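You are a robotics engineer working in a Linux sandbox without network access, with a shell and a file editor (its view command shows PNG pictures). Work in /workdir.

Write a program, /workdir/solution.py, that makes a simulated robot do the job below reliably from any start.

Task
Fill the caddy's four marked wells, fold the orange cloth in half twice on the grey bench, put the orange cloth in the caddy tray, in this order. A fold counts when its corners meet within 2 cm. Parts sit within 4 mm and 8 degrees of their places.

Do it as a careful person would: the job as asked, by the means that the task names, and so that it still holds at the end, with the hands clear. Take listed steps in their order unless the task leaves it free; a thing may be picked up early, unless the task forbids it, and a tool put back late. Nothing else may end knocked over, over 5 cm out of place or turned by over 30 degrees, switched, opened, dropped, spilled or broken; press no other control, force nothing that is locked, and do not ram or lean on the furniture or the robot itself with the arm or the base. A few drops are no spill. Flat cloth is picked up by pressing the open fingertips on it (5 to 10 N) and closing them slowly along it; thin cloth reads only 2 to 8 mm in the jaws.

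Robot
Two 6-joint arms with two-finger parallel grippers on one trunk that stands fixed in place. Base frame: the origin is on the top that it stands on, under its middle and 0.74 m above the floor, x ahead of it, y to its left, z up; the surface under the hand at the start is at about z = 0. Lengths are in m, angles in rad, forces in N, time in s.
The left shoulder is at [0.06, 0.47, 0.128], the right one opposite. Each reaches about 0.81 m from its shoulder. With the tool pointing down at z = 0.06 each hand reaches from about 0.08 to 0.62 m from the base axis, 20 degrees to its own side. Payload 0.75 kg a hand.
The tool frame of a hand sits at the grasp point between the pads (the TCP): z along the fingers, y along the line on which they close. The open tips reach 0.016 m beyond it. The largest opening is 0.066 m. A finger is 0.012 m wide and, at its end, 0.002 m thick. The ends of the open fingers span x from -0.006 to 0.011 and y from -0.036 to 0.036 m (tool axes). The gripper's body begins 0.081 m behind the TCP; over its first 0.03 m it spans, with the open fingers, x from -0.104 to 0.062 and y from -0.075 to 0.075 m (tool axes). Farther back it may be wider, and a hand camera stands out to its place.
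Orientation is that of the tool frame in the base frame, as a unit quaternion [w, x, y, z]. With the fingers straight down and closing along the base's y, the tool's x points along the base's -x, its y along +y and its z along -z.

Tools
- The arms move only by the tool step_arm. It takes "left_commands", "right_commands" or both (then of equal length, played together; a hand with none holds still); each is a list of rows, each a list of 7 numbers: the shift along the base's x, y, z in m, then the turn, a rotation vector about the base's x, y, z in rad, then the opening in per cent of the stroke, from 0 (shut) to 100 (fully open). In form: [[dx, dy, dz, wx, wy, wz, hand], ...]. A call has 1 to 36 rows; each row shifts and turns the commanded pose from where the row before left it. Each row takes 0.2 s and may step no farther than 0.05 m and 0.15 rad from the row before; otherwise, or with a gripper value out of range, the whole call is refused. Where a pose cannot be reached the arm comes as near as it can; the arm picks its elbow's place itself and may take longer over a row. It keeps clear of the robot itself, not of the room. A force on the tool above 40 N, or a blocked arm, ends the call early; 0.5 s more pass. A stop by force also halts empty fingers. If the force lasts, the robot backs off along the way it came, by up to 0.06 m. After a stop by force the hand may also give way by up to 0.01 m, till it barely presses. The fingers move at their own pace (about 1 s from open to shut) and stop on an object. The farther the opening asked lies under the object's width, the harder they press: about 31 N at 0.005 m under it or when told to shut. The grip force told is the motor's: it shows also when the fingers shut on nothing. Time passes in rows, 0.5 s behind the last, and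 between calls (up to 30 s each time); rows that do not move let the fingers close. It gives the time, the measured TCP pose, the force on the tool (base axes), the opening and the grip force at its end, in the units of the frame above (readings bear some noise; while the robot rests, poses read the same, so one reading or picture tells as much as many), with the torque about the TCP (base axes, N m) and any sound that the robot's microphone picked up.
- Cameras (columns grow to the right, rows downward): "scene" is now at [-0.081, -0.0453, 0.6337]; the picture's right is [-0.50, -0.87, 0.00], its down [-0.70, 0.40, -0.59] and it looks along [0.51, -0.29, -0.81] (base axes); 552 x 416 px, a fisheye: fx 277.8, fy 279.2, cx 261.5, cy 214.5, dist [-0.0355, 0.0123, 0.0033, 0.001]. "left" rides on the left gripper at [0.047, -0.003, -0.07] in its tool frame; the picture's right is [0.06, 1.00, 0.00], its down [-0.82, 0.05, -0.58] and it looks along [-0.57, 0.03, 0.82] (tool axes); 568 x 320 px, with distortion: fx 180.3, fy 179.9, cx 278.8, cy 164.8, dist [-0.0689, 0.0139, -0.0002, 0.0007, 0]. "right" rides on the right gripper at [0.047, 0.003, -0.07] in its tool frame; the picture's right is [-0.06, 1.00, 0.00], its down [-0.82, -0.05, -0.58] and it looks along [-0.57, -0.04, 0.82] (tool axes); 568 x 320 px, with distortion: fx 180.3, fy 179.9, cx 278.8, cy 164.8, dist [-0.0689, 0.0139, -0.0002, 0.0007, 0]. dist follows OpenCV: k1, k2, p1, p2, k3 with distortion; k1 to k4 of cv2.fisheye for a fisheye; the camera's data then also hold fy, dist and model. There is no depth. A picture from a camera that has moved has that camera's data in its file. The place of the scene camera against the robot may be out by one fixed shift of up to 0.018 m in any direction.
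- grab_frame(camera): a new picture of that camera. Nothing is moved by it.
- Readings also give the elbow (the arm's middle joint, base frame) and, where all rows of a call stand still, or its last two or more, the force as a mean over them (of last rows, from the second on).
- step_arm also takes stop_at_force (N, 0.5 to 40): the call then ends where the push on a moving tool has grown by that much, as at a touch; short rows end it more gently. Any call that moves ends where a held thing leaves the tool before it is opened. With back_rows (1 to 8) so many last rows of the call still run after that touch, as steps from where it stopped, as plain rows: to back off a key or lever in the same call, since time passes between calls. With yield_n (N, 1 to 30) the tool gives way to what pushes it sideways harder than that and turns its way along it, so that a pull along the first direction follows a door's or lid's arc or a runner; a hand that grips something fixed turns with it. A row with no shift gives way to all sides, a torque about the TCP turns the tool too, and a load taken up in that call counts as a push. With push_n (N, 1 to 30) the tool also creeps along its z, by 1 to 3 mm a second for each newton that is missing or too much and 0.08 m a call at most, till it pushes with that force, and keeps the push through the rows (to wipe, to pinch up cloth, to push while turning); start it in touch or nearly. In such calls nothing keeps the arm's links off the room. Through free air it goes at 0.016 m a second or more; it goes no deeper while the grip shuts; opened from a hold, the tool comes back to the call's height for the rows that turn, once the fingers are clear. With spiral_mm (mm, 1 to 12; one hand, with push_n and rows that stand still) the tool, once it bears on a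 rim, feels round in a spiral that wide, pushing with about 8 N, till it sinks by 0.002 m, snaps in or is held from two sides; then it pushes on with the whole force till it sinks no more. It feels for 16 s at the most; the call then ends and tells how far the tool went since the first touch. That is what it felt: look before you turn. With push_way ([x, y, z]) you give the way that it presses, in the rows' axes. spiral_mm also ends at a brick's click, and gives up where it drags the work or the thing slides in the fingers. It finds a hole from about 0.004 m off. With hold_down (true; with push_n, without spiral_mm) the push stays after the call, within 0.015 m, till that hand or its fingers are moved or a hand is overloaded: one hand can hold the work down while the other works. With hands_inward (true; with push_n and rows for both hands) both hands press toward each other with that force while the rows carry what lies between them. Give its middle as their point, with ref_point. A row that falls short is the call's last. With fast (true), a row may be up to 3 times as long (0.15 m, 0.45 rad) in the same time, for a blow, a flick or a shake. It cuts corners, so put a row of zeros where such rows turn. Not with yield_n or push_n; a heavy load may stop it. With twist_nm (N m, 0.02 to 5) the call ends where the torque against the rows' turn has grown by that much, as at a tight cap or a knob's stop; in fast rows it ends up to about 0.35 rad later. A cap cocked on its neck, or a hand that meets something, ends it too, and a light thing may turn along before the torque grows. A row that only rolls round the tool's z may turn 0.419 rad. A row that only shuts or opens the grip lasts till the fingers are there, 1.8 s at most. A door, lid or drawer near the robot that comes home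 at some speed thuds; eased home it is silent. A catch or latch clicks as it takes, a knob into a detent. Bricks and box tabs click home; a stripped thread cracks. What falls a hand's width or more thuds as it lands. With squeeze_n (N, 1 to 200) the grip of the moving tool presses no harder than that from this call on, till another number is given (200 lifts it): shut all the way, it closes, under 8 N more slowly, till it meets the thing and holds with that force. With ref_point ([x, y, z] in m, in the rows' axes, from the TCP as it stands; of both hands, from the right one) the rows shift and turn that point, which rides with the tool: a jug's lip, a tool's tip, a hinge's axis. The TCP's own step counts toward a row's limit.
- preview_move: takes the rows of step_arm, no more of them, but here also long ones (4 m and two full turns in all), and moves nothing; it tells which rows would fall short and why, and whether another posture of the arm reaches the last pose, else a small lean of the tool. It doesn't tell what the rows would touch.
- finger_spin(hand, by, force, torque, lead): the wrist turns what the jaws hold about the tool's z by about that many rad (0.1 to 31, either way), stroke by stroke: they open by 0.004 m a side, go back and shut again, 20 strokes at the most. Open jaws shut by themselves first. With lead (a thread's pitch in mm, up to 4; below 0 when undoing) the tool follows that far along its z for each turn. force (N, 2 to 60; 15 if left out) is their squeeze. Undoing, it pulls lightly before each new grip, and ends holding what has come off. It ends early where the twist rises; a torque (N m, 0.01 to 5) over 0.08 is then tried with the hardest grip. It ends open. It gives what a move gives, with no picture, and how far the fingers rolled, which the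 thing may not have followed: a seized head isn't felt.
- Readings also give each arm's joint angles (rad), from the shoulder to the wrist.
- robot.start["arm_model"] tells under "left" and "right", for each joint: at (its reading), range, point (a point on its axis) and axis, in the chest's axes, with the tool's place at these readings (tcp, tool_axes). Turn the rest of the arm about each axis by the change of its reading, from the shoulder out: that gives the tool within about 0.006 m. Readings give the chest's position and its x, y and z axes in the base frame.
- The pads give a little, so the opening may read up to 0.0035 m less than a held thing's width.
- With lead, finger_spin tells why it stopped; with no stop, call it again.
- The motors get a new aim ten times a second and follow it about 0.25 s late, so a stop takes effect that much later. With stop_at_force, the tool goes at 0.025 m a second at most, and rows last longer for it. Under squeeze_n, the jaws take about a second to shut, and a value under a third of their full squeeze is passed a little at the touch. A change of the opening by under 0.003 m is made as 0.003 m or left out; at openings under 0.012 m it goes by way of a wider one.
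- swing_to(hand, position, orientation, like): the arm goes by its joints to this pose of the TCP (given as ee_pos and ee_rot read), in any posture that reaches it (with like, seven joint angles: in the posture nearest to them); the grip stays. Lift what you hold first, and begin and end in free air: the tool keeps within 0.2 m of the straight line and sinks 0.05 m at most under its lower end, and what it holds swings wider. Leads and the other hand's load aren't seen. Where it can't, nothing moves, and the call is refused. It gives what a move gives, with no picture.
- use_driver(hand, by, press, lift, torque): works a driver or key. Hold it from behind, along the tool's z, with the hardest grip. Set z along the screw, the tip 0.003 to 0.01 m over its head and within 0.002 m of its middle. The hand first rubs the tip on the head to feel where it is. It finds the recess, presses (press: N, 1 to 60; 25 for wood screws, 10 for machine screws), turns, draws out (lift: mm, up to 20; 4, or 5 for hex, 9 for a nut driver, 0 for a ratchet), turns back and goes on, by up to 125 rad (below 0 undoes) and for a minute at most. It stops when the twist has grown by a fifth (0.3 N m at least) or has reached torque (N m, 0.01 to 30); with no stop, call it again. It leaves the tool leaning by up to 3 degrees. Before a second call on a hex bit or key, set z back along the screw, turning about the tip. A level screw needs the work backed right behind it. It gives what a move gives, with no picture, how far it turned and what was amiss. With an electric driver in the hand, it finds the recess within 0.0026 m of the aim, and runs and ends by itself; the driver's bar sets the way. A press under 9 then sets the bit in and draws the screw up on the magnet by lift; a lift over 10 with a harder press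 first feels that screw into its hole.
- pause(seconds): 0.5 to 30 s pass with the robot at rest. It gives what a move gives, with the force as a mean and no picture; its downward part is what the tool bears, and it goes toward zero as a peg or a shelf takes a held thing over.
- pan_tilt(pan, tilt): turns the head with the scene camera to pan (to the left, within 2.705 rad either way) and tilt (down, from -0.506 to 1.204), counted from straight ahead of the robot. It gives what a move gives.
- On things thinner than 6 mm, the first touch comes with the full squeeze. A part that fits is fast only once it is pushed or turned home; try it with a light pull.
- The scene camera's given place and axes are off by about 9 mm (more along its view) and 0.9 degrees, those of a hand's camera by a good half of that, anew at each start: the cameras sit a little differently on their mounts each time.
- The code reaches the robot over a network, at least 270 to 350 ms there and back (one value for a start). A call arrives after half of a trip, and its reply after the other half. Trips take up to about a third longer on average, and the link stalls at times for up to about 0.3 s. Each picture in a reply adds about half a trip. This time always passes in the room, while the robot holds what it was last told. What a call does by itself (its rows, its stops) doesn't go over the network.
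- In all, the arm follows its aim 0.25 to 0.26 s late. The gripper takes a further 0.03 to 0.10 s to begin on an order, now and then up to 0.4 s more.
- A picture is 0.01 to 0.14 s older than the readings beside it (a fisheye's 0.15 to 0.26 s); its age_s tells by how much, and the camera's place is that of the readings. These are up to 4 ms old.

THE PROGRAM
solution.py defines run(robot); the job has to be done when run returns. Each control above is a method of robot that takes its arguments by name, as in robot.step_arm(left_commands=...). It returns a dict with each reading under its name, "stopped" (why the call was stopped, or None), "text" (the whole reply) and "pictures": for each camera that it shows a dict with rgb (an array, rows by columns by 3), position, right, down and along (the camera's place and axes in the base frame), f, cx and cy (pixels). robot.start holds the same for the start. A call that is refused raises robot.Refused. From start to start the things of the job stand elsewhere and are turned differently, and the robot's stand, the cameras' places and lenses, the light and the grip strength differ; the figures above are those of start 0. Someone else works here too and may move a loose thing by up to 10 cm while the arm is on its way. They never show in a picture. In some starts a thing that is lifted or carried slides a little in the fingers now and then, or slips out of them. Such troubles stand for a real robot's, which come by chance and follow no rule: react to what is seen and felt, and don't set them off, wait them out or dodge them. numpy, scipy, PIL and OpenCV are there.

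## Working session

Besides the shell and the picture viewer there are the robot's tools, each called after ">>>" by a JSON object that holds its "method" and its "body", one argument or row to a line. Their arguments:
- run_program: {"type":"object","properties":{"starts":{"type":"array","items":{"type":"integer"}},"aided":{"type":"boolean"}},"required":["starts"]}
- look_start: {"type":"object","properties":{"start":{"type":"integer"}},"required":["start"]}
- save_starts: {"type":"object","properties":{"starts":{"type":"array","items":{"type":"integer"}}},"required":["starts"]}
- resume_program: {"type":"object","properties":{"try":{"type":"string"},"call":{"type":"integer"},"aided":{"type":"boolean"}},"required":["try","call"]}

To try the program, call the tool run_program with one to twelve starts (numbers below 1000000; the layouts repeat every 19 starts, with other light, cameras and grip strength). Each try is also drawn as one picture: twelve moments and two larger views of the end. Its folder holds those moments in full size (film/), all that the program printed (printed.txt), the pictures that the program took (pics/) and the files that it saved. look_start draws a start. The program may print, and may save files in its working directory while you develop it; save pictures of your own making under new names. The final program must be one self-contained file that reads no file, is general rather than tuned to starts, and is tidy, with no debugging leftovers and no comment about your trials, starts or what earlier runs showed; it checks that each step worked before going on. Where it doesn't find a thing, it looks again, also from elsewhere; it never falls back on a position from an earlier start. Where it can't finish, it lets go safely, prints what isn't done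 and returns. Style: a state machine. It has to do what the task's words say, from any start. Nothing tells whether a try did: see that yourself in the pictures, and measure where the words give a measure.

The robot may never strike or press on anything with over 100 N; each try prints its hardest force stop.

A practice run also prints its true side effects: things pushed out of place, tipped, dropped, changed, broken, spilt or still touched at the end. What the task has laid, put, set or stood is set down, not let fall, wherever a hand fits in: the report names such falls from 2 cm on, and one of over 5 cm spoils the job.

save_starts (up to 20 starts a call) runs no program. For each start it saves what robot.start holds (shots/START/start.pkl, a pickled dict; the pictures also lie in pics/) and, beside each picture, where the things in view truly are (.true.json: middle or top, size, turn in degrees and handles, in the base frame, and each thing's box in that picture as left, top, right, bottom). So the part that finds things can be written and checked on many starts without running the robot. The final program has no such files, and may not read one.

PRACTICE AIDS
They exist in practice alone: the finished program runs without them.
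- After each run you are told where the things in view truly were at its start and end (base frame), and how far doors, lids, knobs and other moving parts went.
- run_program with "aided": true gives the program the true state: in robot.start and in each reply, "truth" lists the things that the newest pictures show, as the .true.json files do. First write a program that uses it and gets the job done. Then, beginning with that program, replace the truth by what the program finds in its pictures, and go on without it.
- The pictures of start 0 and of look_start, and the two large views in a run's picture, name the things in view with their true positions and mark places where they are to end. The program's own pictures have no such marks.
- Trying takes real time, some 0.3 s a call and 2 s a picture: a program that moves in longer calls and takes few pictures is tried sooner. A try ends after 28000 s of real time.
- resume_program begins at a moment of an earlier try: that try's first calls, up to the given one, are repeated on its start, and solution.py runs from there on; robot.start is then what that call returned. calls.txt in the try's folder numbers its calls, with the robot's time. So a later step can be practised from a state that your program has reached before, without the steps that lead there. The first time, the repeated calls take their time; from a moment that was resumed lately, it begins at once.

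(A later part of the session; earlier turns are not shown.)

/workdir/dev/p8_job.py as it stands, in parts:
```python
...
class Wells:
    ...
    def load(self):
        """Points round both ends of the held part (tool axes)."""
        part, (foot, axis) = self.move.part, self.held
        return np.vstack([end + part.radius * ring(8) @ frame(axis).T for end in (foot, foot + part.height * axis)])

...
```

```bash
cd /workdir; cat dev/p3_arms.py; cat dev/p7_dbg.py
```

```text
# ---------------------------------------------------------------- the robot

class Setback(Exception):
    """A step did not go as planned."""


class Arms:
    """Moves the soft arms to absolute poses, closing the loop on their readings, and takes pictures."""

    def __init__(self, robot):
        self.robot, self.reply = robot, robot.start
        self.pose, self.opening, self.mount, self.offsets = {}, {}, {}, {}
        self.take(robot.start)
        self.aim = dict(self.pose)
        for hand in HANDS:
            tcp, axes = self.pose[hand]
            view = View(robot.start["pictures"][hand])
            self.opening[hand] = STROKE if self.gap(hand) > 0.05 else 0.0
            self.mount[hand] = ((view.origin - tcp) @ axes, view.axes @ axes)
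            self.offsets[hand] = [finger_offset(view, tcp, axes, self.gap(hand))]

    def take(self, reply):
        self.reply = reply
        for hand in HANDS:
            w, x, y, z = reply[hand + "_ee_rot"]
            self.pose[hand] = (np.array(reply[hand + "_ee_pos"], float), Rotation.from_quat([x, y, z, w]).as_matrix())

    def gap(self, hand):
        return self.reply[hand + "_finger_gap"]

    def squeeze(self, hand):
        return self.reply[hand + "_finger_force"]

    def point(self, hand, local):
        tcp, axes = self.pose[hand]
        return tcp + axes @ local

    def play(self, rows, **options):
        """Plays rows of (shift, turn, opening in m); a stop that was not asked for is a setback."""
        for begin in range(0, len(next(iter(rows.values()))), 36):
            commands = {hand + "_commands": [[*map(float, row[:6]), float(np.clip(100 * row[6] / STROKE, 0, 100))]
                                             for row in rows[hand][begin:begin + 36]] for hand in rows}
            self.take(self.robot.step_arm(**commands, **options))
            if self.reply["stopped"]:
                log("STOP", self.reply["stopped"])  #D
                self.aim.update({hand: self.pose[hand] for hand in rows})
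                if "spiral_mm" in options:
                    return
                raise Setback(self.reply["stopped"])

    def move(self, paths, step=0.04, trust=0.5, rest=0, **options):
        """Runs each hand through its list of poses. The share trust of the present lag is taken to last."""
        rows = {hand: [] for hand in paths}
        for hand in paths:
            (aim, axes), (tcp, read) = self.aim[hand], self.pose[hand]
            self.aim[hand] = (aim + trust * (tcp - aim), turn(trust * turn_between(axes, read)) @ axes)
        for goals in zip(*paths.values()):
            goals = [within_reach(hand, *goal) for hand, goal in zip(paths, goals)]
            legs = {hand: np.r_[goal - self.aim[hand][0], turn_between(self.aim[hand][1], axes)]
                    for hand, (goal, axes) in zip(paths, goals)}
            count = 1 + int(max(max(np.linalg.norm(leg[:3]) / step, np.linalg.norm(leg[3:]) / 0.14)
                                for leg in legs.values()))
            for hand, goal in zip(paths, goals):
                rows[hand] += [np.r_[legs[hand] / count, self.opening[hand]]] * count
                self.aim[hand] = goal
        for hand in paths:
            rows[hand] += [np.r_[np.zeros(6), self.opening[hand]]] * rest
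        self.play(rows, **options)
        for hand in paths: log("   move", hand, self.aim[hand][0], "lag", (1000 * (self.pose[hand][0] - self.aim[hand][0])).round(1), np.degrees(turn_between(self.aim[hand][1], self.pose[hand][1])).round(1), "F", self.reply[hand + "_wrist_force"], self.gap(hand), self.squeeze(hand))  #D
        if any(np.linalg.norm(self.aim[hand][0] - self.pose[hand][0]) > 0.05 for hand in paths):
            log(self.reply["text"])  #D
            self.aim.update({hand: self.pose[hand] for hand in paths})
            raise Setback("the arm fell short of its aim")

    def shift(self, shifts, step=0.04, **options):
        """Shifts the command of each hand by so much, whatever its lag."""
        self.move({hand: [(self.aim[hand][0] + by, self.aim[hand][1])] for hand, by in shifts.items()},
                  step=step, trust=0.0, **options)

    def jacobian(self, hand):
        """The shift and turn of the tool (rows) for a turn of each joint (columns)."""
        (tcp, axes), elbow = self.pose[hand], np.array(self.reply[hand + "_elbow"])
        wrist = tcp - WRIST_TO_TCP * axes[:, 2]
        fore, across = unit(wrist - elbow), way(outward(hand, wrist) + np.pi / 2)
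        joints = ((UP, SHOULDER[hand]), (across, SHOULDER[hand]), (across, elbow),
                  (fore, wrist), (unit(np.cross(fore, axes[:, 2])), wrist), (axes[:, 2], wrist))
        return np.array([np.r_[np.cross(axis, tcp - point), axis] for axis, point in joints]).T

    def run_up(self, hand, by):
        """Poses to the command shifted by so much, with each joint arriving the way it turns when the tool sinks."""
        jacobian, (aim, axes) = self.jacobian(hand), self.aim[hand]
        sides = np.sign(np.linalg.lstsq(jacobian, np.r_[-UP, 0, 0, 0], rcond=None)[0] + [0.2, 9, 0, 0.1, 0, 0.1])
        back = -jacobian @ (sides * SLACK)
        return [(aim + by + back[:3], turn(back[3:]) @ axes)] * 2 + [(aim + by, axes)]

    def settle(self, goals, local, tolerance, tries=3, run_up=False):
        """Nudges the hands until the point local (tool axes) of each reads at its goal.

        A run-up takes the play out of the joints, so that the hand can go on straight down from there."""
        for attempt in range(tries):
            misses = {hand: goal - self.point(hand, local) for hand, goal in goals.items()}
            log("   settle", [(1000 * m).round(1) for m in misses.values()])  #D
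            if all(np.linalg.norm(miss / tolerance) < 1 for miss in misses.values()) and (attempt or not run_up):
                return
            misses = {hand: miss * min(1, 0.02 / np.linalg.norm(miss)) for hand, miss in misses.items()}
            if run_up:
                self.move({hand: self.run_up(hand, miss) for hand, miss in misses.items()}, 0.014, 0.0)
            else:
                self.shift(misses, 0.008)

    def grip(self, openings, rows=1):
        """Changes the openings over so many rows."""
        self.work_jaws({hand: np.linspace(self.opening[hand], goal, rows + 1)[1:] for hand, goal in openings.items()})

    def work_jaws(self, ramps, shifts=None, turns=None, **options):
        """Takes the jaws of each hand through a series of openings, with a shift and a turn of the fingertips for each."""
        rows = {hand: np.c_[np.zeros((len(ramp) + 1, 6)), [*ramp, ramp[-1]]] for hand, ramp in ramps.items()}
        for hand, series in rows.items():
            aim, axes = self.aim[hand]
            series[:-1, 3:6] = turns[hand] if turns else 0.0
            series[:-1, :3] = np.cross(axes @ TIP, series[:-1, 3:6]) + (shifts[hand] if shifts else 0.0)
            self.aim[hand] = (aim + series[:, :3].sum(0), turn(series[:, 3:6].sum(0)) @ axes)
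            self.opening[hand] = ramps[hand][-1]
        self.play(rows, **options)
        for hand in ramps: log("   grip", hand, self.gap(hand), self.squeeze(hand), self.pose[hand][0], self.reply[hand + "_wrist_force"])  #D

    def touch(self, hands, force):
        """Lets the hands sink until they press down with that force."""
        for _ in range(12):
            before = {hand: self.pose[hand][0][2] for hand in hands}
            self.press({hand: [self.opening[hand]] * 3 for hand in hands}, force)
            if all(before[hand] - self.pose[hand][0][2] < 0.003 for hand in hands):
                return
        raise Setback("the hand found nothing to rest on")

    def press(self, ramps, force, **options):
        """Works the jaws while the hands keep pressing down."""
        try:
            self.work_jaws(ramps, push_n=force, push_way=[0, 0, -1], **options)
        finally:
            for hand in ramps:
                self.aim[hand] = (self.pose[hand][0] - (0 if self.reply["stopped"] else 0.008) * UP, self.aim[hand][1])

    def level_jaws(self, hands, force):
        """Rocks each hand both ways on its open fingertips, and leaves it where it stands lowest: on both of them."""
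        pivots = {hand: unit(np.cross(self.aim[hand][1][:, 1], UP)) for hand in hands}
        ramps, heights = {hand: [self.opening[hand]] * 3 for hand in hands}, []
        for angle in (-ROCK, 2 * ROCK):
            self.press(ramps, force, turns={hand: np.outer([0.5, 0.5, 0], angle * pivots[hand]) for hand in hands})
            heights.append({hand: self.point(hand, TIP)[2] for hand in hands})
        misses = {hand: np.clip((heights[0][hand] - heights[1][hand]) / self.opening[hand], -ROCK, ROCK) for hand in hands}
        self.press(ramps, force, turns={hand: np.outer([0.5, 0.5, 0], (misses[hand] - ROCK) * pivots[hand]) for hand in hands})
        for hand in hands: log("level", hand, [round(1000 * h[hand], 1) for h in heights], round(1000 * self.point(hand, TIP)[2], 1), "miss %.3f y_z %.3f" % (misses[hand], self.pose[hand][1][2, 1]))  #D

    def look(self, camera):
        """A picture; that of a hand has its mounting error taken out and the fingers marked."""
        view = View(self.robot.grab_frame(camera=camera)["pictures"][camera])
        if camera in HANDS:
            place, facing = self.mount[camera]
            axes = Rotation.from_matrix(view.axes.T @ facing).as_matrix()
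            tcp, offsets = view.origin - axes @ place, self.offsets[camera]
            self.pose[camera] = (tcp, axes)
            if len(offsets) < 3 and self.gap(camera) > STROKE - 0.001:
                offsets.append(finger_offset(view, tcp, axes, self.gap(camera)))
                log("offsets", offsets)  #D
            view.origin = view.origin - axes @ max(offsets, key=lambda offset: offset[1])[0]
            view.free = ~finger_cover(view, tcp, axes, self.gap(camera))
        return view

    def head(self, pan, tilt):
        self.take(self.robot.pan_tilt(pan=pan, tilt=tilt))


# ---------------------------------------------------------------- room for the hands

def hand_points(gap):
    """Points on the outside of a gripper with its camera (tool axes)."""
    sections = [(0.016, -0.002, 0.008, 0.002), (0.002, -0.008, 0.013, 0.007), (-0.012, -0.012, 0.016, 0.011),
                (-0.026, -0.016, 0.019, 0.016), (-0.04, -0.02, 0.023, 0.021), (-0.053, -0.024, 0.03, 0.034),
                (-0.07, -0.024, 0.03, 0.04)]
    fingers = [[x, side * (gap / 2 + y), z] for z, back, front, thick in sections
               for x in (back, front) for y in (0, thick) for side in (-1, 1)]
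    body = [[x, y, -0.085] for x in np.linspace(-0.104, 0.062, 8) for y in np.linspace(-0.075, 0.075, 7)
            if x > -0.05 or abs(y) < 0.03]
    camera = [[x, y, z] for x, z in ((0.035, -0.06), (0.05, -0.062), (0.066, -0.08)) for y in (-0.022, 0, 0.022)]
    return np.array(fingers + body + camera)


def clearance(points, obstacles):
    """Least distance of points from the bench's back wall and from obstacles, rows of (x, y, radius, top)."""
    beside = np.linalg.norm(points[:, None, :2] - obstacles[:, :2], axis=2) - obstacles[:, 2]
    above = points[:, 2:] - obstacles[:, 3]
    apart = np.where((beside > 0) & (above > 0), np.hypot(beside, above), np.maximum(beside, above))
    return min(apart.min(), WALL_X - points[:, 0].max())


def apart(left, right, margin=0.025):
    """Whether the two grippers keep clear of each other in these poses."""
    a, b = (tcp + hand_points(STROKE) @ axes.T for tcp, axes in (left, right))
    return np.linalg.norm(a[:, None] - b, axis=2).min() > margin


def spin_of(hand, pose):
    """How far the hand is turned from having its camera on the shoulder's side."""
    return wrap(bearing(np.cross(pose[1][:, 1], UP)) - outward(hand, pose[0]))


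def route(hand, start, goal, points, obstacles, margin=0.025):
    """Poses up, across and down that keep points (tool axes) clear of the obstacles and the wrist within its roll."""
    stops, spins = [start, goal], (spin_of(hand, start), spin_of(hand, goal))
    if abs(spins[0] - spins[1]) > 1.5:
        middle = (start[0] + goal[0]) / 2
        stops.insert(1, (middle, tool_axes(outward(hand, middle) + np.mean(spins), 0.2, outward(hand, middle))))
    sweep = np.vstack([a[0] + t * (b[0] - a[0]) + points @ (turn(t * turn_between(a[1], b[1])) @ a[1]).T
                       for a, b in zip(stops, stops[1:]) for t in np.linspace(0, 1, 14)])
    lift = max(0.0, margin - sweep[:, 2].min())
    for obstacle in obstacles[obstacles[:, 3] < TALL]:
        near = np.linalg.norm(sweep[:, :2] - obstacle[:2], axis=1) < obstacle[2] + margin
        lift = max(lift, obstacle[3] + margin - sweep[near, 2].min(initial=1.0))
    return [(point + lift * UP, axes) for point, axes in stops] + [goal]

import time, pickle  #D
np.set_printoptions(precision=4, suppress=True, linewidth=220)  #D
DBG = dict(n=0, file=None, truth=None, count=0)  #D
def log(*a):  #D
    DBG["file"] = DBG["file"] or open("log.txt", "w")  #D
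    print(f"#{DBG['n']}", *a, file=DBG["file"], flush=True)  #D
def draw(view, pixels, save=False, colour=(0, 255, 255), k=2):  #D
    if not hasattr(view, "im"): view.im = cv2.resize(np.uint8(np.clip(view.rgb * 170, 0, 255))[..., ::-1].copy(), None, fx=k, fy=k, interpolation=cv2.INTER_CUBIC)  #D
    for p in np.clip(pixels, -999, 999): cv2.circle(view.im, (int((p[0] + .5) * k), int((p[1] + .5) * k)), 1, colour, -1)  #D
    cv2.imwrite(f"d{DBG['n']:04d}.jpg", view.im)  #D
def keep(name, image): cv2.imwrite(f"{name}{DBG['n']:04d}.jpg", image)  #D
class Spy:  #D
    def __init__(s, robot): s.r, s.start, s.Refused, s.f = robot, robot.start, robot.Refused, open("data.pkl", "wb"); DBG["truth"] = robot.start.get("truth"); s.fix()  #D
    def fix(s):  #D
        if "left" not in (s.start.get("pictures") or {}) or "right" not in s.start["pictures"] or "left_ee_pos" not in s.start:  #D
            s.start = dict(s.pause(seconds=0.5)); s.start["pictures"] = {h: s.grab_frame(camera=h)["pictures"][h] for h in HANDS}  #D
    def __getattr__(s, name):  #D
        def call(**k):  #D
            r = getattr(s.r, name)(**k); DBG["n"] += 1  #D
            if r.get("truth"): DBG["truth"] = r["truth"]  #D
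            q = {a: v for a, v in r.items() if a != "pictures"}; q["pictures"] = {c: {a: v for a, v in p.items() if a != "rgb"} for c, p in (r.get("pictures") or {}).items()}  #D
            pickle.dump(dict(n=DBG["n"], name=name, k=k, r=q), s.f); s.f.flush()  #D
            return r  #D
        return call  #D
def truth(name="orange cloth"): return next((t for t in DBG["truth"] or [] if t["name"] == name), None)  #D
def show(outline, corners=(), marks=(), name="c"):  #D
    plan = outline.plan; k = 420 / plan.size; im = cv2.resize(np.uint8(np.clip(plan.lay(outline.view, outline.view.rgb) * 170, 0, 255))[..., ::-1].transpose(1, 0, 2)[::-1, ::-1].copy(), None, fx=k, fy=k, interpolation=cv2.INTER_CUBIC)  #D
    px = lambda p: tuple(int(v) for v in (plan.size - 0.5 - plan.cells(p)[::-1]) * k)  #D
    for i, c in enumerate(corners):  #D
        cv2.line(im, px(c.tip), px(c.tip - 0.015 * c.inward), (255, 0, 0), 1); cv2.putText(im, f"{c.score:.2f}"[1:], px(c.tip - 0.02 * c.inward), 0, 0.4, (255, 0, 0), 1)  #D
    for m in marks: cv2.circle(im, px(m), 4, (0, 0, 255), 1)  #D
    t = truth()  #D
    if t:  #D
        for i, c in enumerate(t["own_corners"]): cv2.putText(im, str(i), tuple(np.add(px(np.array(c)), (-4, 4))), 0, 0.4, (0, 110, 0), 1)  #D
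        log("TRUTH", t["lies_open"], np.array(t["own_corners"]).ravel())  #D
    keep(name, im)  #D
def snap(view, name): keep(name, cv2.cvtColor(np.uint8(np.clip(view.rgb * 170, 0, 255)), cv2.COLOR_RGB2BGR))  #D
def T(tag):  #D
    t = truth()  #D
    if t:  #D
        c = np.array(t["own_corners"]); d = np.linalg.norm(c[:, None] - c, axis=2) * 1000  #D
        log("T", tag, t["lies_open"], t["top_z"], " ".join(str(np.round(1000 * p).astype(int)) for p in c), "meet", sorted(int(d[i, j]) for i in range(4) for j in range(i) if d[i, j] < 70))  #D
def near_truth(p):  #D
    t = truth()  #D
    if t:  #D
        c = np.array(t["own_corners"]) - p; i = np.linalg.norm(c, axis=1).argmin(); return int(i), np.round(1000 * c[i]).astype(int)  #D
```

```bash
cd /workdir; cat dev/p5_cloth.py; sed -n 1,110p dev/p1_base.py
```

```text
# ---------------------------------------------------------------- the cloth

SIDE = 0.275                # length of the cloth's edges
INSET = 0.018               # an edge is pinched this far from its end
BITE = 0.035                # the length of cloth that a pinch gathers
JAWS = 0.06                 # the opening at which a pinch begins
END_SPAN = 0.08             # about as far apart the fingertips hold the end of the strip that the first fold makes
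PITCH = 0.65                # how far the fingers point back when they let the strip's end go
VAGUE = 0.05                # a corner with a score this low is no more than a point on an edge

Corner = namedtuple("Corner", "score tip inward")
Edge = namedtuple("Edge", "flaw left right middle span out")      # its corners as one sees them from outside
Pinch = namedtuple("Pinch", "cost corner axes")


def fit_line(points):
    """The middle of the points, their direction from the first to the last, and how far they stray from it."""
    middle = points.mean(0)
    _, spread, axes = np.linalg.svd(points - middle, full_matrices=False)
    return middle, axes[0] * np.sign(axes[0] @ (points[-1] - points[0])), spread[1] / np.sqrt(len(points))


def crossing(a, along_a, b, along_b):
    return a + along_a * np.cross(b - a, along_b)[2] / (np.cross(along_a, along_b)[2] + 1e-12)


class Outline:
    """The cloth's outline on the bench as one picture shows it, counter-clockwise in even steps."""

    STEP = 0.002

    def __init__(self, view, middle, half, cell):
        self.plan = plan = Plan(middle, half, cell, 0.002)
        orange = np.uint8(plan.lay(view, view.mask("orange", 1.2) & view.free) > 0.5)
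        contours = cv2.findContours(orange, cv2.RETR_EXTERNAL, cv2.CHAIN_APPROX_NONE)[0]
        contour = max(contours, key=cv2.contourArea, default=np.zeros((1, 1, 2), np.int32))
        self.area = cv2.contourArea(contour) * cell ** 2
        if self.area < 3e-4:
            raise Setback("the cloth is not in sight")
        points = gaussian_filter1d(plan.place(contour[::-1, 0]), 1.0, axis=0, mode="wrap")
        length = np.r_[0, np.cumsum(np.linalg.norm(np.diff(points, axis=0), axis=1))]
        steps = np.arange(0, length[-1], self.STEP)
        self.points = np.c_[np.interp(steps, length, points[:, 0]), np.interp(steps, length, points[:, 1]), 0 * steps]
        clear = cv2.erode(np.uint8(view.free), np.ones((7, 7), np.uint8), borderValue=0)
        self.seen = view.holds(clear, view.project(self.points))
        self.seen &= np.abs(self.points - middle)[:, :2].max(1) < half - 3 * cell
        self.middle = level(plan.place(np.argwhere(plan.fill(self.points))[:, ::-1].mean(0)))
        self.view = view  #D

    def arm(self, index, side, length):
        """The outline that leads off a point to one side, as far as it is seen."""
        indices = (index + side * np.arange(2, int(length / self.STEP))) % len(self.points)
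        return self.points[indices[np.cumprod(self.seen[indices]) > 0]]

    def corners(self, length=0.045):
        """The outline's tips, in its order; the score is near 1 for a sharp right angle between straight edges."""
        ahead, behind = (unit(np.roll(self.points, shift, axis=0) - self.points) for shift in (-7, 7))
        bend = np.arctan2(np.cross(-behind, ahead)[:, 2], (-behind * ahead).sum(1))
        corners = []
        for index in np.flatnonzero((bend > 0.6) & (bend == maximum_filter1d(bend, 13, mode="wrap")) & self.seen):
            arms = [self.arm(index, side, length) for side in (1, -1)]
            if min(map(len, arms)) < 6:
                continue
            (a, along_a, stray_a), (b, along_b, stray_b) = map(fit_line, arms)
            tip, angle = crossing(a, along_a, b, along_b), np.arccos(np.clip(along_a @ along_b, -1, 1))
            blunt = np.linalg.norm(tip - self.points[index])
            flaws = np.array([(angle - 1.53) / 0.3, stray_a / 0.002, stray_b / 0.002, blunt / 0.007])
            tip = tip if blunt < 0.006 else self.points[index]
            corners.append(Corner(1 / (1 + flaws @ flaws), tip, unit(along_a + along_b)))
        return corners

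    def edge(self, left, right):
        """The outline from one corner to another; the flaw is near 0 for a straight edge between square corners."""
        start, end = (np.linalg.norm(self.points - corner.tip, axis=1).argmin() for corner in (left, right))
        points = np.roll(self.points, -start, axis=0)[:(end - start) % len(self.points) + 1]
        along = unit(right.tip - left.tip)
        out = np.cross(along, UP)
        bow = np.abs((points - left.tip) @ out).max()
        slants = np.arccos(np.clip([along @ left.inward, -along @ right.inward], -1, 1))
        flaw = (bow / 0.015) ** 2 + (((slants - 0.75) / 0.25) ** 2).sum() + 0.3 * (1 / left.score + 1 / right.score - 2)
        return Edge(flaw, left, right, (left.tip + right.tip) / 2, np.linalg.norm(right.tip - left.tip), out)

    def hems(self, limit=3.5):
        """The edges that seem to be a whole side of the cloth, best first. Ripples shorten an opened cloth's sides."""
        edges = [self.edge(*pair) for pair in permutations(self.corners(), 2)]
        slack = 0.03 if self.area > 0.75 * SIDE ** 2 else 0.018
        edges = [edge._replace(flaw=edge.flaw + max((edge.span - SIDE) / 0.015, (SIDE - edge.span) / slack) ** 2)
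                 for edge in edges]
        return sorted((edge for edge in edges if edge.flaw < limit), key=first)

    def stretches(self):
        """The straight parts of the outline that begin at a corner; long ones from good corners first."""
        edges = []
        for corner, side in product(self.corners(), (1, -1)):
            points = self.arm(np.linalg.norm(self.points - corner.tip, axis=1).argmin(), side, 0.25)
            while len(points) * self.STEP > 0.14 and fit_line(points)[2] > 0.004:
                points = points[:-3]
            if len(points) * self.STEP > 0.14:
                along = fit_line(points)[1]
                edge = self.edge(*(corner, Corner(VAGUE, points[-1], unit(side * np.cross(UP, along) - along)))[::side])
                edges.append(edge._replace(flaw=-corner.score - 3 * edge.span))
        return sorted(edges, key=first)

    def is_folded(self, times):
        """Whether the outline is that of the cloth folded in half once, or twice."""
        spans = np.sort([side.span for side in self.sides()])
        sizes = SIDE / np.array([2, 2, times, times])
        return np.abs(spans / sizes - 1.1).max() < 0.35 and abs(self.area / (sizes[0] * sizes[3]) - 1.02) < 0.25

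    def sides(self):
        """The edges of the least rectangle round the outline."""
        tips = np.c_[cv2.boxPoints(cv2.minAreaRect(np.float32(self.points[:, :2]))), np.zeros(4)]
        alongs = unit(np.roll(tips, -1, 0) - tips)
        corners = [Corner(1.0, *corner) for corner in zip(tips, unit(alongs - np.roll(alongs, 1, 0)))]
        return [self.edge(*pair) for pair in zip(corners, corners[1:] + corners[:1])]


def facing(axes):
    """The way that a hand's camera faces."""
    return unit(np.cross(axes[:, 1], UP))


def sweep_of(plan):
    """The way into the cloth along the line of the jaws."""
    jaws = unit(level(plan.axes[:, 1]))
    return jaws * np.sign(jaws @ plan.corner.inward)


def pinch_at(plan, bite=BITE):
    """The pose with one fingertip on the cloth beside the corner and the other on the bench beyond the edge.

    A leaning finger stands on one end of its tip."""
    toe = TIP + [np.clip(-0.025 * plan.axes[2, 0], -0.005, 0.005), 0, 0]
    return plan.corner.tip + INSET * facing(plan.axes) + (bite - JAWS / 2) * sweep_of(plan) - plan.axes @ toe, plan.axes


def lean_for(span):
    """How far the hands lean apart so that their bodies keep clear of each other, with the fingertips that near."""
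    return np.interp(span, (0.07, 0.15, 0.22), (0.66, 0.42, 0.12))


def room_cost(hand, tcp, axes, obstacles):
    """Lower for more room round the open hand and a more natural posture; infinite where it cannot be done."""
    if not (reachable(hand, tcp, axes, 0.58) and reachable(hand, tcp + 0.03 * UP, axes)):
        return np.inf
    near = np.vstack([obstacles[np.linalg.norm(obstacles[:, :2] - tcp[:2], axis=1) < 0.22], POLE])
    room = clearance(tcp + hand_points(STROKE) @ axes.T, near)
    return 0.3 * spin_of(hand, (tcp, axes)) ** 2 + max(0.0, 0.02 - room) ** 2 / 1e-4 if room > 0.003 else np.inf


def pinches(hand, corner, other, obstacles):
    """The ways to pinch an edge at one end, facing the other, with both fingertips on the bench."""
    plans = []
    for skew, lean in product((0.0, 0.25, -0.25), (0.0, 0.15, -0.15, 0.3, -0.3, 0.45, 0.6)):
        plan = Pinch(0.0, corner, tool_axes(bearing(other.tip - corner.tip) + skew, lean))
        cost = 16 * skew ** 2 + 3 * (lean - 0.1) ** 2 + room_cost(hand, *pinch_at(plan), obstacles)
        plans.append(plan._replace(cost=cost))
    return plans


def pinch_pair(edge, obstacles):
    """Pinches for both hands at an edge's ends, or None."""
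    pairs = [(left.cost + right.cost, left, right) for a, b in ((edge.left, edge.right), (edge.right, edge.left))
             if unit(a.tip - b.tip)[1] > -0.15
             for left, right in product(pinches("left", a, b, obstacles), pinches("right", b, a, obstacles))]
    for cost, *plans in sorted(pairs, key=first):
        if cost < 6 and apart(*map(pinch_at, plans)):
            return dict(zip(HANDS, plans))
    return None


def abreast(middle, along, span, pitch=0.0):
    """The poses of both hands that hold an edge across a direction, their fingertips that far apart.

    The fingers are pitched back against that direction, as far as the arm's reach allows."""
    left, poses = np.cross(UP, along) * np.sign(along[0]), {}
    for hand, outside in zip(HANDS, (left, -left)):
        for angle in np.linspace(pitch, 0.0, 14):
            axes = turn(angle * np.cross(UP, along)) @ tool_axes(bearing(-outside), lean_for(span))
            poses[hand] = (middle + span / 2 * outside - axes @ TIP, axes)
            if reachable(hand, *poses[hand]):
                break
    return poses


def flip_cost(end, along, obstacles):
    """The cost of folding the strip over from the end that has its middle there."""
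    places = [end + 0.005 * along] + [end + (x - end[0]) * along + 0.02 * UP for x in (0.2, 0.39)]
    return 20 * end[1] + sum(room_cost(hand, *pose, obstacles)
                             for place in places for hand, pose in abreast(place, along, END_SPAN).items())
"""Fill the caddy's wells, fold the cloth twice and lay it in the caddy's tray."""
from collections import Counter, namedtuple
from contextlib import suppress
from itertools import permutations, product

import cv2
import numpy as np
from scipy.ndimage import gaussian_filter1d, maximum_filter1d
from scipy.spatial.transform import Rotation

# ---------------------------------------------------------------- geometry

UP = np.array([0.0, 0.0, 1.0])
HANDS = ("left", "right")
SHOULDER = {"left": np.array([0.06, 0.47, 0.128]), "right": np.array([0.06, -0.47, 0.128])}
UPPER_ARM, FOREARM, WRIST_TO_TCP = 0.3059, 0.3, 0.2
ROCK = 0.09                                 # how far a hand is rocked to find how level its jaws are
SLACK = np.array([0.015, 0.045, 0.03, 0.012, 0.018, 0.016])     # more than friction lets each joint trail by
STROKE = 0.066
TIP = np.array([0.003, 0.0, 0.016])         # middle of the fingertips, tool axes
WALL_X, TALL = 0.72, 0.5
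POLE = np.array([[0.0, 0.0, 0.045, TALL]])  # the head's pole as an obstacle: x, y, radius, top


def first(pair):
    return pair[0]


def unit(v):
    return v / (np.linalg.norm(v, axis=-1, keepdims=True) + 1e-12)


def wrap(angle):
    return (angle + np.pi) % (2 * np.pi) - np.pi


def level(v, z=0.0):
    """The same place on the bench, at height z."""
    return np.array([v[0], v[1], z])


def way(angle):
    return np.array([np.cos(angle), np.sin(angle), 0.0])


def bearing(v):
    return np.arctan2(v[1], v[0])


def turn(rotvec):
    return Rotation.from_rotvec(rotvec).as_matrix()


def turn_between(start, end):
    return Rotation.from_matrix(end @ start.T).as_rotvec()


def tool_axes(yaw, lean=0.0, toward=None):
    """Fingers down, the camera facing along yaw, then the fingers leant toward a bearing."""
    toward = yaw if toward is None else toward
    return turn(lean * way(toward - np.pi / 2)) @ turn(yaw * UP) @ np.diag([-1.0, 1.0, -1.0])


def lean_of(axes):
    return np.arccos(min(-axes[2, 2], 1.0))


def other_hand(hand):
    return HANDS[1 - HANDS.index(hand)]


def outward(hand, point):
    return bearing(point - SHOULDER[hand])


def reachable(hand, point, axes, span=0.585):
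    """Whether the arm holds this pose elbow-up, clear of its joint limits and of a straight wrist."""
    wrist = point - WRIST_TO_TCP * axes[:, 2] - SHOULDER[hand]
    reach = np.linalg.norm(wrist)
    past_pole = np.clip(-SHOULDER[hand][:2] @ wrist[:2] / (wrist[:2] @ wrist[:2]), 0, 1) * wrist + SHOULDER[hand]
    if not 0.17 < reach < span or np.linalg.norm(past_pole[:2]) < 0.11:
        return False
    slope = np.arctan2(np.hypot(wrist[0], wrist[1]), wrist[2])
    fore = slope + np.arccos((FOREARM ** 2 + reach ** 2 - UPPER_ARM ** 2) / (2 * FOREARM * reach))
    m = (turn(bearing(wrist) * UP) @ turn([0, fore, 0])).T @ axes
    roll, pitch, spin = np.arctan2(m[1, 2], m[0, 2]), lean_of(-m), np.arctan2(m[2, 1], -m[2, 0])
    return abs(bearing(wrist)) < 2.2 and abs(roll) < 1.5 and 0.25 < pitch < 2.1 and abs(spin) < 2.85


def within_reach(hand, point, axes, span=0.592):
    """The pose, with the fingers leant outward as far as the arm needs to get to the point."""
    out = point - SHOULDER[hand]
    for _ in range(30):
        if np.linalg.norm(out - WRIST_TO_TCP * axes[:, 2]) > span:
            axes = turn(0.04 * np.cross(axes[:, 2], unit(out))) @ axes
    return point, axes


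# ---------------------------------------------------------------- pictures

# hue range in degrees, least saturation, range of brightness (the bench has 1)
COLOURS = {
    "teal": (178, 201, 0.25, 0.0, 1.2),
    "blue": (203, 222, 0.30, 0.3, 1.6),
    "green": (115, 155, 0.30, 0.25, 1.4),
    "red": (-10, 13, 0.35, 0.3, 1.5),
    "brown": (12, 40, 0.22, 0.15, 0.66),
    "orange": (16, 38, 0.30, 0.15, 2.0),
}
```

```bash
cd /workdir; sed -n 205,226p dev/p9_fold.py; cat tmp/q.py; cat tmp/rel.sh; cat dev/x_res.py; cat dev/x_rel.py; ls runs | tail -30
```

```text
        self.arms.move({hand: [pose[hand] for pose in poses] for hand in HANDS}, step, **options)

    def lower_edge(self, stations):
        """Takes the held edge through these stations and exactly to the last."""
        self.carry_edge(stations, 0.01, trust=1.0)
        goals = {hand: tcp + axes @ TIP for hand, (tcp, axes) in self.arms.aim.items()}
        self.arms.settle(goals, TIP, np.array([0.002, 0.002, 0.003]))
        T("down"); log("  tips", [self.arms.point(h, TIP) for h in HANDS], [self.arms.gap(h) for h in HANDS])  #D

    def let_go(self, outs):
        """Opens each pinch toward the cloth's edge, which unrolls from the fingers, and lifts the hands."""
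        self.way_back = None
        self.arms.work_jaws({hand: np.linspace(0.01, JAWS, 6) for hand in outs},
                            {hand: np.tile(JAWS / 12 * out, (6, 1)) for hand, out in outs.items()})
        T("opened")  #D
        self.arms.shift({hand: 0.06 * UP for hand in outs}, 0.03)

    # ------------------------------------------------------------ deciding what the cloth needs

    def survey_cloth(self):
        self.tries["cloth"] += 1
        self.see_cloth()
import sys,re,glob
pre=sys.argv[1]; starts=sys.argv[2:] or sorted(int(d.split('start')[-1]) for d in glob.glob(f'/workdir/runs/{pre}_start*'))
for s in starts:
    out=[]
    for l in open(f'/workdir/runs/{pre}_start{s}/log.txt'):
        l=re.sub(r'np\.float64|array','',l.strip()); l=re.sub(r'\s+',' ',l); n,_,r=l.partition(' ')
        if r.startswith('AREA'): out.append(f'{n} A{r.split()[1]}')
        elif r.startswith('DRAG'): out.append('drag'+('F' if '[0.62' in r[-25:] else 'N'))
        elif r.startswith('SETBACK'): out.append(f'{n}!!'+r[8:58])
        elif r.startswith('PINCH'): out.append(f'{n} PINCH'+r.split()[1])
        elif r.startswith('BARE'): out.append('bare'+r.split()[1][:4])
        elif r.startswith('LOWER'): out.append('low'+r.split()[1]+'/'+','.join(re.findall(r'\(\((\d\.\d+)\)',r)))
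        elif r.startswith('TURN'): out.append('turn'+r.split()[1]+r.split()[2][0])
        elif r.startswith('CARRY'): out.append(f'{n} CARRY')
        elif re.match('T (FOLD|END)',r): out.append(f'{n} **'+r.split()[1]+r.split('meet')[1].replace(' ',''))
        elif r.startswith('== STATE spread'): out.append('spread')
        elif r.startswith('T survey') and 'meet []' not in r and len(out)>1 and out[-2][:4]=='turn': out.append(r.split('meet')[1].replace(' ',''))
    print(f'--{s}:',' '.join(out))
#!/bin/bash
cd /workdir; (cat dev/${2:-x_rel.py}; echo "V = $1") > tmp/x_v.py; dev/build.sh tmp/x_v.py; date
class X(Job):
    def begin(self):
        self.park(); self.arms.head(0.0, 1.0); self.arms.look("scene")
        c, t = np.array(truth("teal caddy")["centre"]), np.array(truth("caddy tray")["top"])
        self.caddy = Caddy(level(c), turn((bearing(c - t) - np.pi / 2) * UP)); self.seated = set(PARTS)
        self.creases = V.get("creases", []); self.tries["cloth"] = V.get("cloth", 7); self.tries["setback"] = V.get("setbacks", 8)
        return self.survey_cloth
def run(robot):
    x = X(Spy(robot)); x.run(x.begin)
def own(): return np.array(truth()["own_corners"])
class X(Job):
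    def trial(self):
        arms = self.arms; arms.head(0.25, 1.05); arms.look("scene")
        c = own(); mid = level(c.mean(0))
        i = min(range(4), key=lambda i: (c[i] + c[(i + 1) % 4])[0]); j = (i + 1) % 4
        near = dict(zip(HANDS, sorted((i, j), key=lambda k: -c[k][1]))); far = {h: (near[other_hand(h)] + 2) % 4 for h in HANDS}
        s = unit(level(c[near["left"]] - c[near["right"]])); f = np.cross(s, UP); F = bearing(f)
        sign = dict(left=1, right=-1); plans = {}
        for h in HANDS:
            yaw = F - sign[h] * (np.pi / 4 if V[h]["pinch"] == "diag" else np.pi / 2)
            plans[h] = Pinch(0, Corner(1, level(c[near[h]]), unit(f - sign[h] * s)), tool_axes(yaw, 0.15))
        plans = self.sight(plans)
        spots, jaws = {}, {}
        for h in HANDS:
            v, tip = V[h], plans[h].corner.tip
            jaws[h] = JAWS if v["pinch"] == "diag" else v["jaws"]
            spots[h] = tip + (v["inset"] * plans[h].corner.inward if v["pinch"] == "diag" else (v["g"] - jaws[h] / 2) * f - sign[h] * v.get("lat", 0.012) * s)
        goals = {h: spots[h] - plans[h].axes @ TIP + 0.007 * UP for h in HANDS}
        arms.opening.update(jaws)
        arms.move({h: [(goals[h], plans[h].axes)] for h in HANDS}, 0.01, 1.0)
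        arms.settle(goals, np.zeros(3), np.array([0.003, 0.003, 0.006]))
        arms.touch(HANDS, 7)
        rows = {}
        for h in HANDS:
            ramp = np.r_[np.linspace(jaws[h], 0.012, 8), 0.0, 0.0]
            rows[h] = [np.r_[(V[h]["pinch"] != "diag") * f * (a - b) / 2, 0, 0, 0, b] for a, b in zip(ramp, ramp[1:])]
        arms.opening.update(left=0.0, right=0.0)
        try: arms.play(rows, push_n=7, push_way=[0, 0, -1])
        except Setback:
            try: arms.press({h: (0.0,) for h in HANDS}, 7)
            except Setback: pass
        for h in HANDS: arms.aim[h] = (arms.pose[h][0] - 0.008 * UP, arms.aim[h][1])
        T("closed"); [snap(arms.look(h), "w") for h in HANDS]; start = {h: level(arms.point(h, TIP)) for h in HANDS}
        arms.shift({h: 0.04 * UP + 0.01 * f for h in HANDS}, 0.015); T("lifted")
        for h in HANDS: log("PINCH", h, arms.gap(h), arms.squeeze(h)); snap(arms.look(h), "w")
        paths, ends = {}, {}
        for h in HANDS:
            v = V[h]; held = (start[h] - plans[h].corner.tip) * [1, 1, 0]
            ends[h] = level(c[far[h]] + plans[h].corner.tip - c[near[h]]) + (held @ s) * s - (held @ f - v["over"]) * f
            axes = turn(v["roll"] * s) @ tool_axes(F - sign[h] * np.radians(v["yaw"]), v.get("lean", 0.15))
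            twist = turn_between(plans[h].axes, axes)
            st = [(start[h] + share * (ends[h] - start[h]) + max(height, v["z"]) * UP, turn(min(1, 1.4 * share) * twist) @ plans[h].axes) for share, height in ARC[:-1] + ((1.0, v["z"]),)]
            paths[h] = [(p - a @ TIP, a) for p, a in st]
        arms.move(paths, 0.02, 1.0)
        arms.settle({h: ends[h] + V[h]["z"] * UP for h in HANDS}, TIP, np.array([0.003, 0.003, 0.004]), 2)
        def rep(tag):
            d = own()
            log("R", tag, *[f"{h} {np.round(1000 * np.array([(d[near[h]] - d[far[h]]) @ f, sign[h] * (d[near[h]] - d[far[h]]) @ s, d[near[h]][2]])).astype(int)} low moved {np.round(1000 * (d[far[h]] - c[far[h]]) @ f)}" for h in HANDS], truth()["top_z"])
        rep("down")
        for h in HANDS: snap(arms.look(h), "w")
        arms.grip({h: 0.03 for h in HANDS}, 3); rep("open")
        arms.shift({h: 0.03 * UP + 0.02 * f for h in HANDS}, 0.02); arms.shift({h: 0.05 * UP + 0.03 * f for h in HANDS}, 0.03); rep("FREE")
        for h in HANDS: snap(arms.look(h), "w")
def run(robot):
    X(Spy(robot)).trial()
064_start2
064_start3
064_start4
064_start5
064_start6
064_start8
064_start9
065_start7
066_start7
067_start7
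068_start7
069_start7
070_start7
071_start7
072_start7
073_start7
074_start7
075_start7
076_start1
076_start11
076_start12
076_start14
076_start15
076_start16
076_start17
076_start18
076_start2
076_start5
076_start7
076_start9
```

```bash
cd /workdir; ls -lt --time-style=full-iso dev/x_*.py | awk '{print $7, $9}'; ls -ldt --time-style=full-iso runs/* | awk '{split($9,a,"_"); if (a[1]!=p) print $7, $9; p=a[1]}' | head -80; cat dev/x_mid2.py
```

```text
10:27:51.959087204 dev/x_lev.py
08:34:33.080080424 dev/x_one3.py
08:27:37.647445922 dev/x_one2.py
07:38:21.997555352 dev/x_res.py
07:27:08.283626386 dev/x_d.py
07:22:52.002001542 dev/x_scoop.py
07:07:28.719685037 dev/x_air.py
07:01:33.243702712 dev/x_c.py
06:44:34.899753348 dev/x_fast.py
06:32:25.247789628 dev/x_mid2.py
06:27:21.699804722 dev/x_two.py
06:24:20.087813752 dev/x_one.py
06:20:45.771213257 dev/x_p2.py
06:07:29.111864021 dev/x_iron.py
06:01:11.823882781 dev/x_mid.py
04:50:10.763517135 dev/x_flip.py
04:35:36.776138111 dev/x_edge.py
04:14:37.528200725 dev/x_lay.py
01:59:35.709794518 dev/x_cr.py
01:55:16.990671120 dev/x_rel.py
00:24:28.736887341 dev/x_fold.py
22:49:21.821171106 dev/x_pinch.py
21:41:37.837373180 dev/x_drop.py
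11:51:19.422838218 runs/076_start18
11:09:08.594964058 runs/075_start7
11:01:47.398985996 runs/074_start7
10:54:57.139006395 runs/073_start7
10:49:02.195024044 runs/072_start7
10:42:43.235042887 runs/071_start7
10:35:33.823064239 runs/070_start7
10:30:13.431080170 runs/069_start7
10:26:39.727090796 runs/068_start7
10:19:55.259110907 runs/067_start7
10:06:05.559152163 runs/066_start7
09:58:05.991176008 runs/065_start7
09:37:22.243237851 runs/064_start4
09:00:08.347348927 runs/063_start7
08:50:29.643377702 runs/062_start7
08:46:45.439388851 runs/061_start7
08:42:04.171402836 runs/060_start7
08:37:39.715415986 runs/059_start7
08:34:04.227426700 runs/058_start7
08:29:39.539439861 runs/057_start7
08:14:22.227485473 runs/056_start7
08:03:37.671517522 runs/055_start7
07:43:16.915578222 runs/054_start7
07:30:13.979617152 runs/053_start7
07:24:31.067634203 runs/052_start7
07:22:04.611641485 runs/051_start7
07:09:52.691677878 runs/050_start7
07:04:42.743693290 runs/049_start7
06:50:37.791735304 runs/048_start7
06:38:51.643770415 runs/047_start7
06:35:21.075780885 runs/046_start7
06:29:19.883798845 runs/045_start7
06:26:12.183808178 runs/044_start7
06:23:15.263816975 runs/043_start7
06:18:21.539831580 runs/042_start7
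06:13:48.455845159 runs/041_start7
06:04:31.263872864 runs/040_start7
05:55:23.815900085 runs/039_start12
05:11:55.828029762 runs/038_start7
04:57:56.120071515 runs/037_start7
04:53:34.144084541 runs/036_start7
04:49:13.276097512 runs/035_start7
04:45:17.408109240 runs/034_start7
04:40:21.616123948 runs/033_start7
04:33:14.836145169 runs/032_start7
04:08:47.820218113 runs/031_start15
03:11:42.108388450 runs/030_start5
02:49:57.812453304 runs/029_start5
02:43:19.240473122 runs/028_start5
02:34:15.768500145 runs/027_start5
02:03:10.224592906 runs/026_start5
01:58:18.864607393 runs/025_start5
01:54:44.276618063 runs/024_start5
01:48:41.600636097 runs/023_start5
01:29:43.636692680 runs/022_start5
00:50:21.776810119 runs/021_start0
00:18:02.048906568 runs/020_start0
23:41:18.813016120 runs/019_start11
23:20:23.353078545 runs/018_start13
23:12:10.913103031 runs/017_start2
23:01:21.801135306 runs/016_start2
22:47:45.813175880 runs/015_start13
22:32:18.077222010 runs/014_start2
22:26:28.969239368 runs/013_start2
22:01:49.645312925 runs/012_start16
21:38:45.101381769 runs/011_start16
21:00:25.465496114 runs/010_start11
20:30:57.785584008 runs/009_start1
19:55:43.921689116 runs/008_start22
19:51:01.509703159 runs/007_start9
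19:46:01.249718088 runs/006_start3
19:40:43.381733894 runs/005_start3
19:38:22.857740881 runs/004_start3
19:34:26.273752645 runs/003_start0
19:32:37.341758061 runs/002_start1
class X(Job):
    def begin(self):
        self.park(); self.arms.head(0.0, 1.0); self.arms.look("scene")
        c, t = np.array(truth("teal caddy")["centre"]), np.array(truth("caddy tray")["top"])
        self.caddy = Caddy(level(c), turn((bearing(c - t) - np.pi / 2) * UP)); self.seated = set(PARTS)
        self.creases = V.get("creases", []); self.tries["cloth"] = V.get("cloth", 7); self.tries["setback"] = 9
        return self.survey_cloth

    def judge_strip(self):
        global JAWS, CLOSING
        arms = self.arms
        sides = self.outline.sides()
        near, far = min(sides, key=lambda side: side.out[0]), max(sides, key=lambda side: side.out[0])
        along = unit(far.middle - near.middle)
        poses = abreast(near.middle, along, 0.085)
        a = self.sight({hand: Pinch(0.0, corner, poses[hand][1]) for hand, corner in zip(HANDS, (near.left, near.right))})
        b = self.sight({hand: Pinch(0.0, corner, poses[hand][1]) for hand, corner in zip(HANDS, (far.right, far.left))})
        along = unit(sum(b[h].corner.tip - a[h].corner.tip for h in HANDS))
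        T("before")
        mids = {h: (a[h].corner.tip + b[h].corner.tip) / 2 + V.get("bias", 0.0) * along for h in HANDS}
        log("MIDS", mids, np.mean(truth()["own_corners"], 0), "skew", 1000 * (mids["left"] - mids["right"]) @ along)
        poses = abreast(near.middle, along, 0.085)
        for h in HANDS:
            axes = turn(np.cross(self.tilt(h, mids[h], poses[h][1]), UP)) @ poses[h][1]
            poses[h] = (mids[h] + V.get("inset", 0.014) * facing(axes) - axes @ (TIP + [-0.005 * np.sign(axes[2, 0]), 0, 0]), axes)
        self.reach_for({h: (p + 0.04 * UP, ax) for h, (p, ax) in poses.items()}, STROKE)
        for h in HANDS: snap(arms.look(h), "w")
        JAWS = V.get("jaws", 0.04); CLOSING = np.linspace(JAWS, 0, 9)[1:]
        self.pinch(poses, {h: -V.get("pull", 0.004) * facing(poses[h][1]) for h in HANDS})
        T("pinched")
        for h in HANDS: snap(arms.look(h), "w")
        left, right = (level(arms.point(hand, TIP)) for hand in HANDS)
        log("PINCH", left, right, round(1000 * np.linalg.norm(left - right)), [(arms.gap(h), arms.squeeze(h)) for h in HANDS])
        arms.shift({hand: 0.04 * UP for hand in HANDS}, 0.015); T("up")
        s = V.get("dir", 1)
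        self.hold = Hold((left + right) / 2, along, np.linalg.norm(left - right) + V.get("taut", 0.0), 1)
        go = lambda st, step=0.02, **k: self.carry_edge([(s * d, h) for d, h in st], step, **k)
        go([(0, 0.16), (-0.06, 0.16)], rest=6); T("hang"); snap(arms.look("scene"), "v")
        log("HOLD", [(arms.gap(h), arms.squeeze(h)) for h in HANDS])
        go(V.get("p1", [(-0.06, 0.135), (-0.04, 0.115), (0.02, 0.08)]), 0.012); T("half"); snap(arms.look("scene"), "v")
        go(V.get("p2", [(0.07, 0.04), (0.1, 0.018)]), 0.012); T("down")
        arms.work_jaws({h: np.linspace(0.01, 0.05, 5) for h in HANDS}, {h: np.tile(V.get("adv", 0.003) * s * along, (5, 1)) for h in HANDS}); T("opened")
        arms.shift({h: 0.07 * UP for h in HANDS}, 0.02); T("FOLD2")
        for h in HANDS: snap(arms.look(h), "w")
        self.park(); snap(arms.look("scene"), "v"); T("END")
        return None
def run(robot):
    x = X(Spy(robot)); x.run(x.begin)
```

```bash
cd /workdir; for r in 040 046 047; do echo == $r; grep -E " (T|MIDS|PINCH|HOLD) " runs/${r}_start7/log.txt | cut -c1-220; done; python - <<'E'
import pickle
f=open('/workdir/runs/076_start2/data.pkl','rb')
last=None
try:
    while True:
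        d=pickle.load(f)
        if d['r'].get('truth'): last=d
except EOFError: pass
for t in last['r']['truth']:
    if 'cloth' in t['name']: print(t)
E
```

```text
== 040
#7 T survey 0.49 0.018 [252 206   3] [251 205   1] [526 214   6] [520 213  11] meet [2, 7]
#15 T before 0.49 0.018 [252 206   3] [251 205   1] [526 214   6] [520 213  11] meet [2, 7]
#20 T pinched 0.42 0.036 [261 177   3] [258 177   1] [518 201   5] [506 196   9] meet [3, 13]
#22 T up 0.41 0.061 [259 178   3] [257 178   1] [514 192   5] [502 188   8] meet [2, 13]
#22 HOLD left 0.0021 33.2 (3, array([113,  50, -24]))
#23 T hang 0.12 0.195 [293 180  43] [300 159  25] [339 163  30] [353 162  46] meet [21, 28, 39, 50, 57, 62]
#25 T half 0.19 0.119 [316 190   1] [322 157   1] [345 172   1] [370 176   6] meet [25, 27, 33, 34, 51, 56]
#27 T down 0.27 0.054 [358 187   1] [362 152   1] [361 158   1] [383 167   2] meet [6, 23, 25, 29, 32, 35]
#28 T opened 0.28 0.052 [353 187   1] [360 152   1] [359 158   1] [382 167   1] meet [6, 24, 26, 29, 35, 35]
#29 T FOLD2 0.28 0.049 [354 187   1] [360 152   1] [359 158   1] [382 167   1] meet [6, 24, 26, 29, 34, 35]
== 046
#7 T survey 0.49 0.018 [252 206   3] [251 205   1] [526 214   6] [520 213  11] meet [2, 7]
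#19 T before 0.49 0.018 [252 206   3] [251 205   1] [526 214   6] [520 213  11] meet [2, 7]
#19 MIDS {'left': array([ 0.3862,  0.2102, -0.    ]), 'right': array([0.389 , 0.0868, 0.    ])} [0.3872 0.2095 0.0052] skew 1.1715393614636898
#28 T pinched 0.42 0.019 [269 212   3] [268 209   1] [516 212   4] [507 212  13] meet [3, 12]
#30 PINCH [0.3882 0.1895 0.    ] [0.3879 0.1101 0.    ] 79 [(0.0027, 6.7), (0.0044, 8.5)]
#31 T up 0.43 0.04 [260 211   3] [261 210   1] [511 200   4] [501 200  12] meet [2, 12]
#32 T hang 0.1 0.172 [316 222  37] [325 177  10] [333 183   9] [336 206  36] meet [10, 25, 35, 40, 50, 53]
#33 HOLD [(0.0025, 6.3), (0.0034, 4.6)]
#34 T half 0.19 0.102 [322 208   1] [348 170   1] [350 175   2] [351 190   4] meet [5, 15, 20, 34, 43, 46]
#36 T down 0.26 0.038 [366 209   1] [359 168   2] [361 170   1] [385 197   4] meet [3, 22, 36, 39, 39, 41]
#37 T opened 0.29 0.031 [368 210   1] [359 168   2] [361 170   1] [386 198   3] meet [3, 21, 37, 40, 40, 42]
#38 T FOLD2 0.29 0.03 [368 211   1] [359 168   2] [361 170   1] [386 198   3] meet [3, 22, 37, 40, 41, 43]
#42 T END 0.29 0.03 [368 211   1] [359 168   2] [361 170   1] [386 198   3] meet [3, 22, 37, 40, 41, 43]
== 047
#7 T survey 0.49 0.018 [252 206   3] [251 205   1] [526 214   6] [520 213  11] meet [2, 7]
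#19 T before 0.49 0.018 [252 206   3] [251 205   1] [526 214   6] [520 213  11] meet [2, 7]
#19 MIDS {'left': array([ 0.3863,  0.2106, -0.    ]), 'right': array([0.3888, 0.0865, 0.    ])} [0.3872 0.2095 0.0052] skew 1.2277681589891245
#28 T pinched 0.39 0.03 [283 212   3] [276 205   1] [517 204   4] [503 209  11] meet [10, 16]
#30 PINCH [0.3904 0.1907 0.    ] [0.3884 0.1118 0.    ] 79 [(0.0042, 8.7), (0.004, 8.5)]
#31 T up 0.41 0.05 [278 210   3] [271 204   1] [507 209   5] [493 212  12] meet [9, 15]
#32 T hang 0.1 0.184 [326 216  51] [332 204  32] [336 212  32] [348 219  52] meet [8, 21, 22, 23, 24, 29]
#33 HOLD [(0.0042, 8.7), (0.0036, 6.8)]
#34 T half 0.16 0.11 [326 197  12] [341 184   1] [340 194   1] [382 206   5] meet [10, 18, 22, 43, 46, 57]
#36 T down 0.23 0.05 [367 205   8] [357 185   1] [363 197   1] [401 216   1] meet [11, 13, 23, 36, 42, 53]
#37 T opened 0.27 0.033 [368 205   5] [356 185   1] [363 196   1] [400 216   1] meet [11, 13, 23, 34, 42, 53]
#38 T FOLD2 0.27 0.031 [368 205   5] [357 185   1] [363 196   1] [400 216   1] meet [11, 12, 23, 34, 42, 53]
#42 T END 0.27 0.031 [368 205   5] [357 185   1] [363 196   1] [400 216   1] meet [11, 12, 23, 34, 42, 53]
{'name': 'orange cloth', 'centre': [0.313, -0.238, 0.011], 'corners': [[0.242, -0.302, 0.018], [0.372, -0.302, 0.032], [0.386, -0.186, 0.008], [0.254, -0.165, 0.015]], 'top_z': 0.041, 'own_corners': [[0.386, -0.186, 0.008], [0.377, -0.189, 0.018], [0.385, -0.192, 0.019], [0.378, -0.18, 0.007]], 'lies_open': 0.25}
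```

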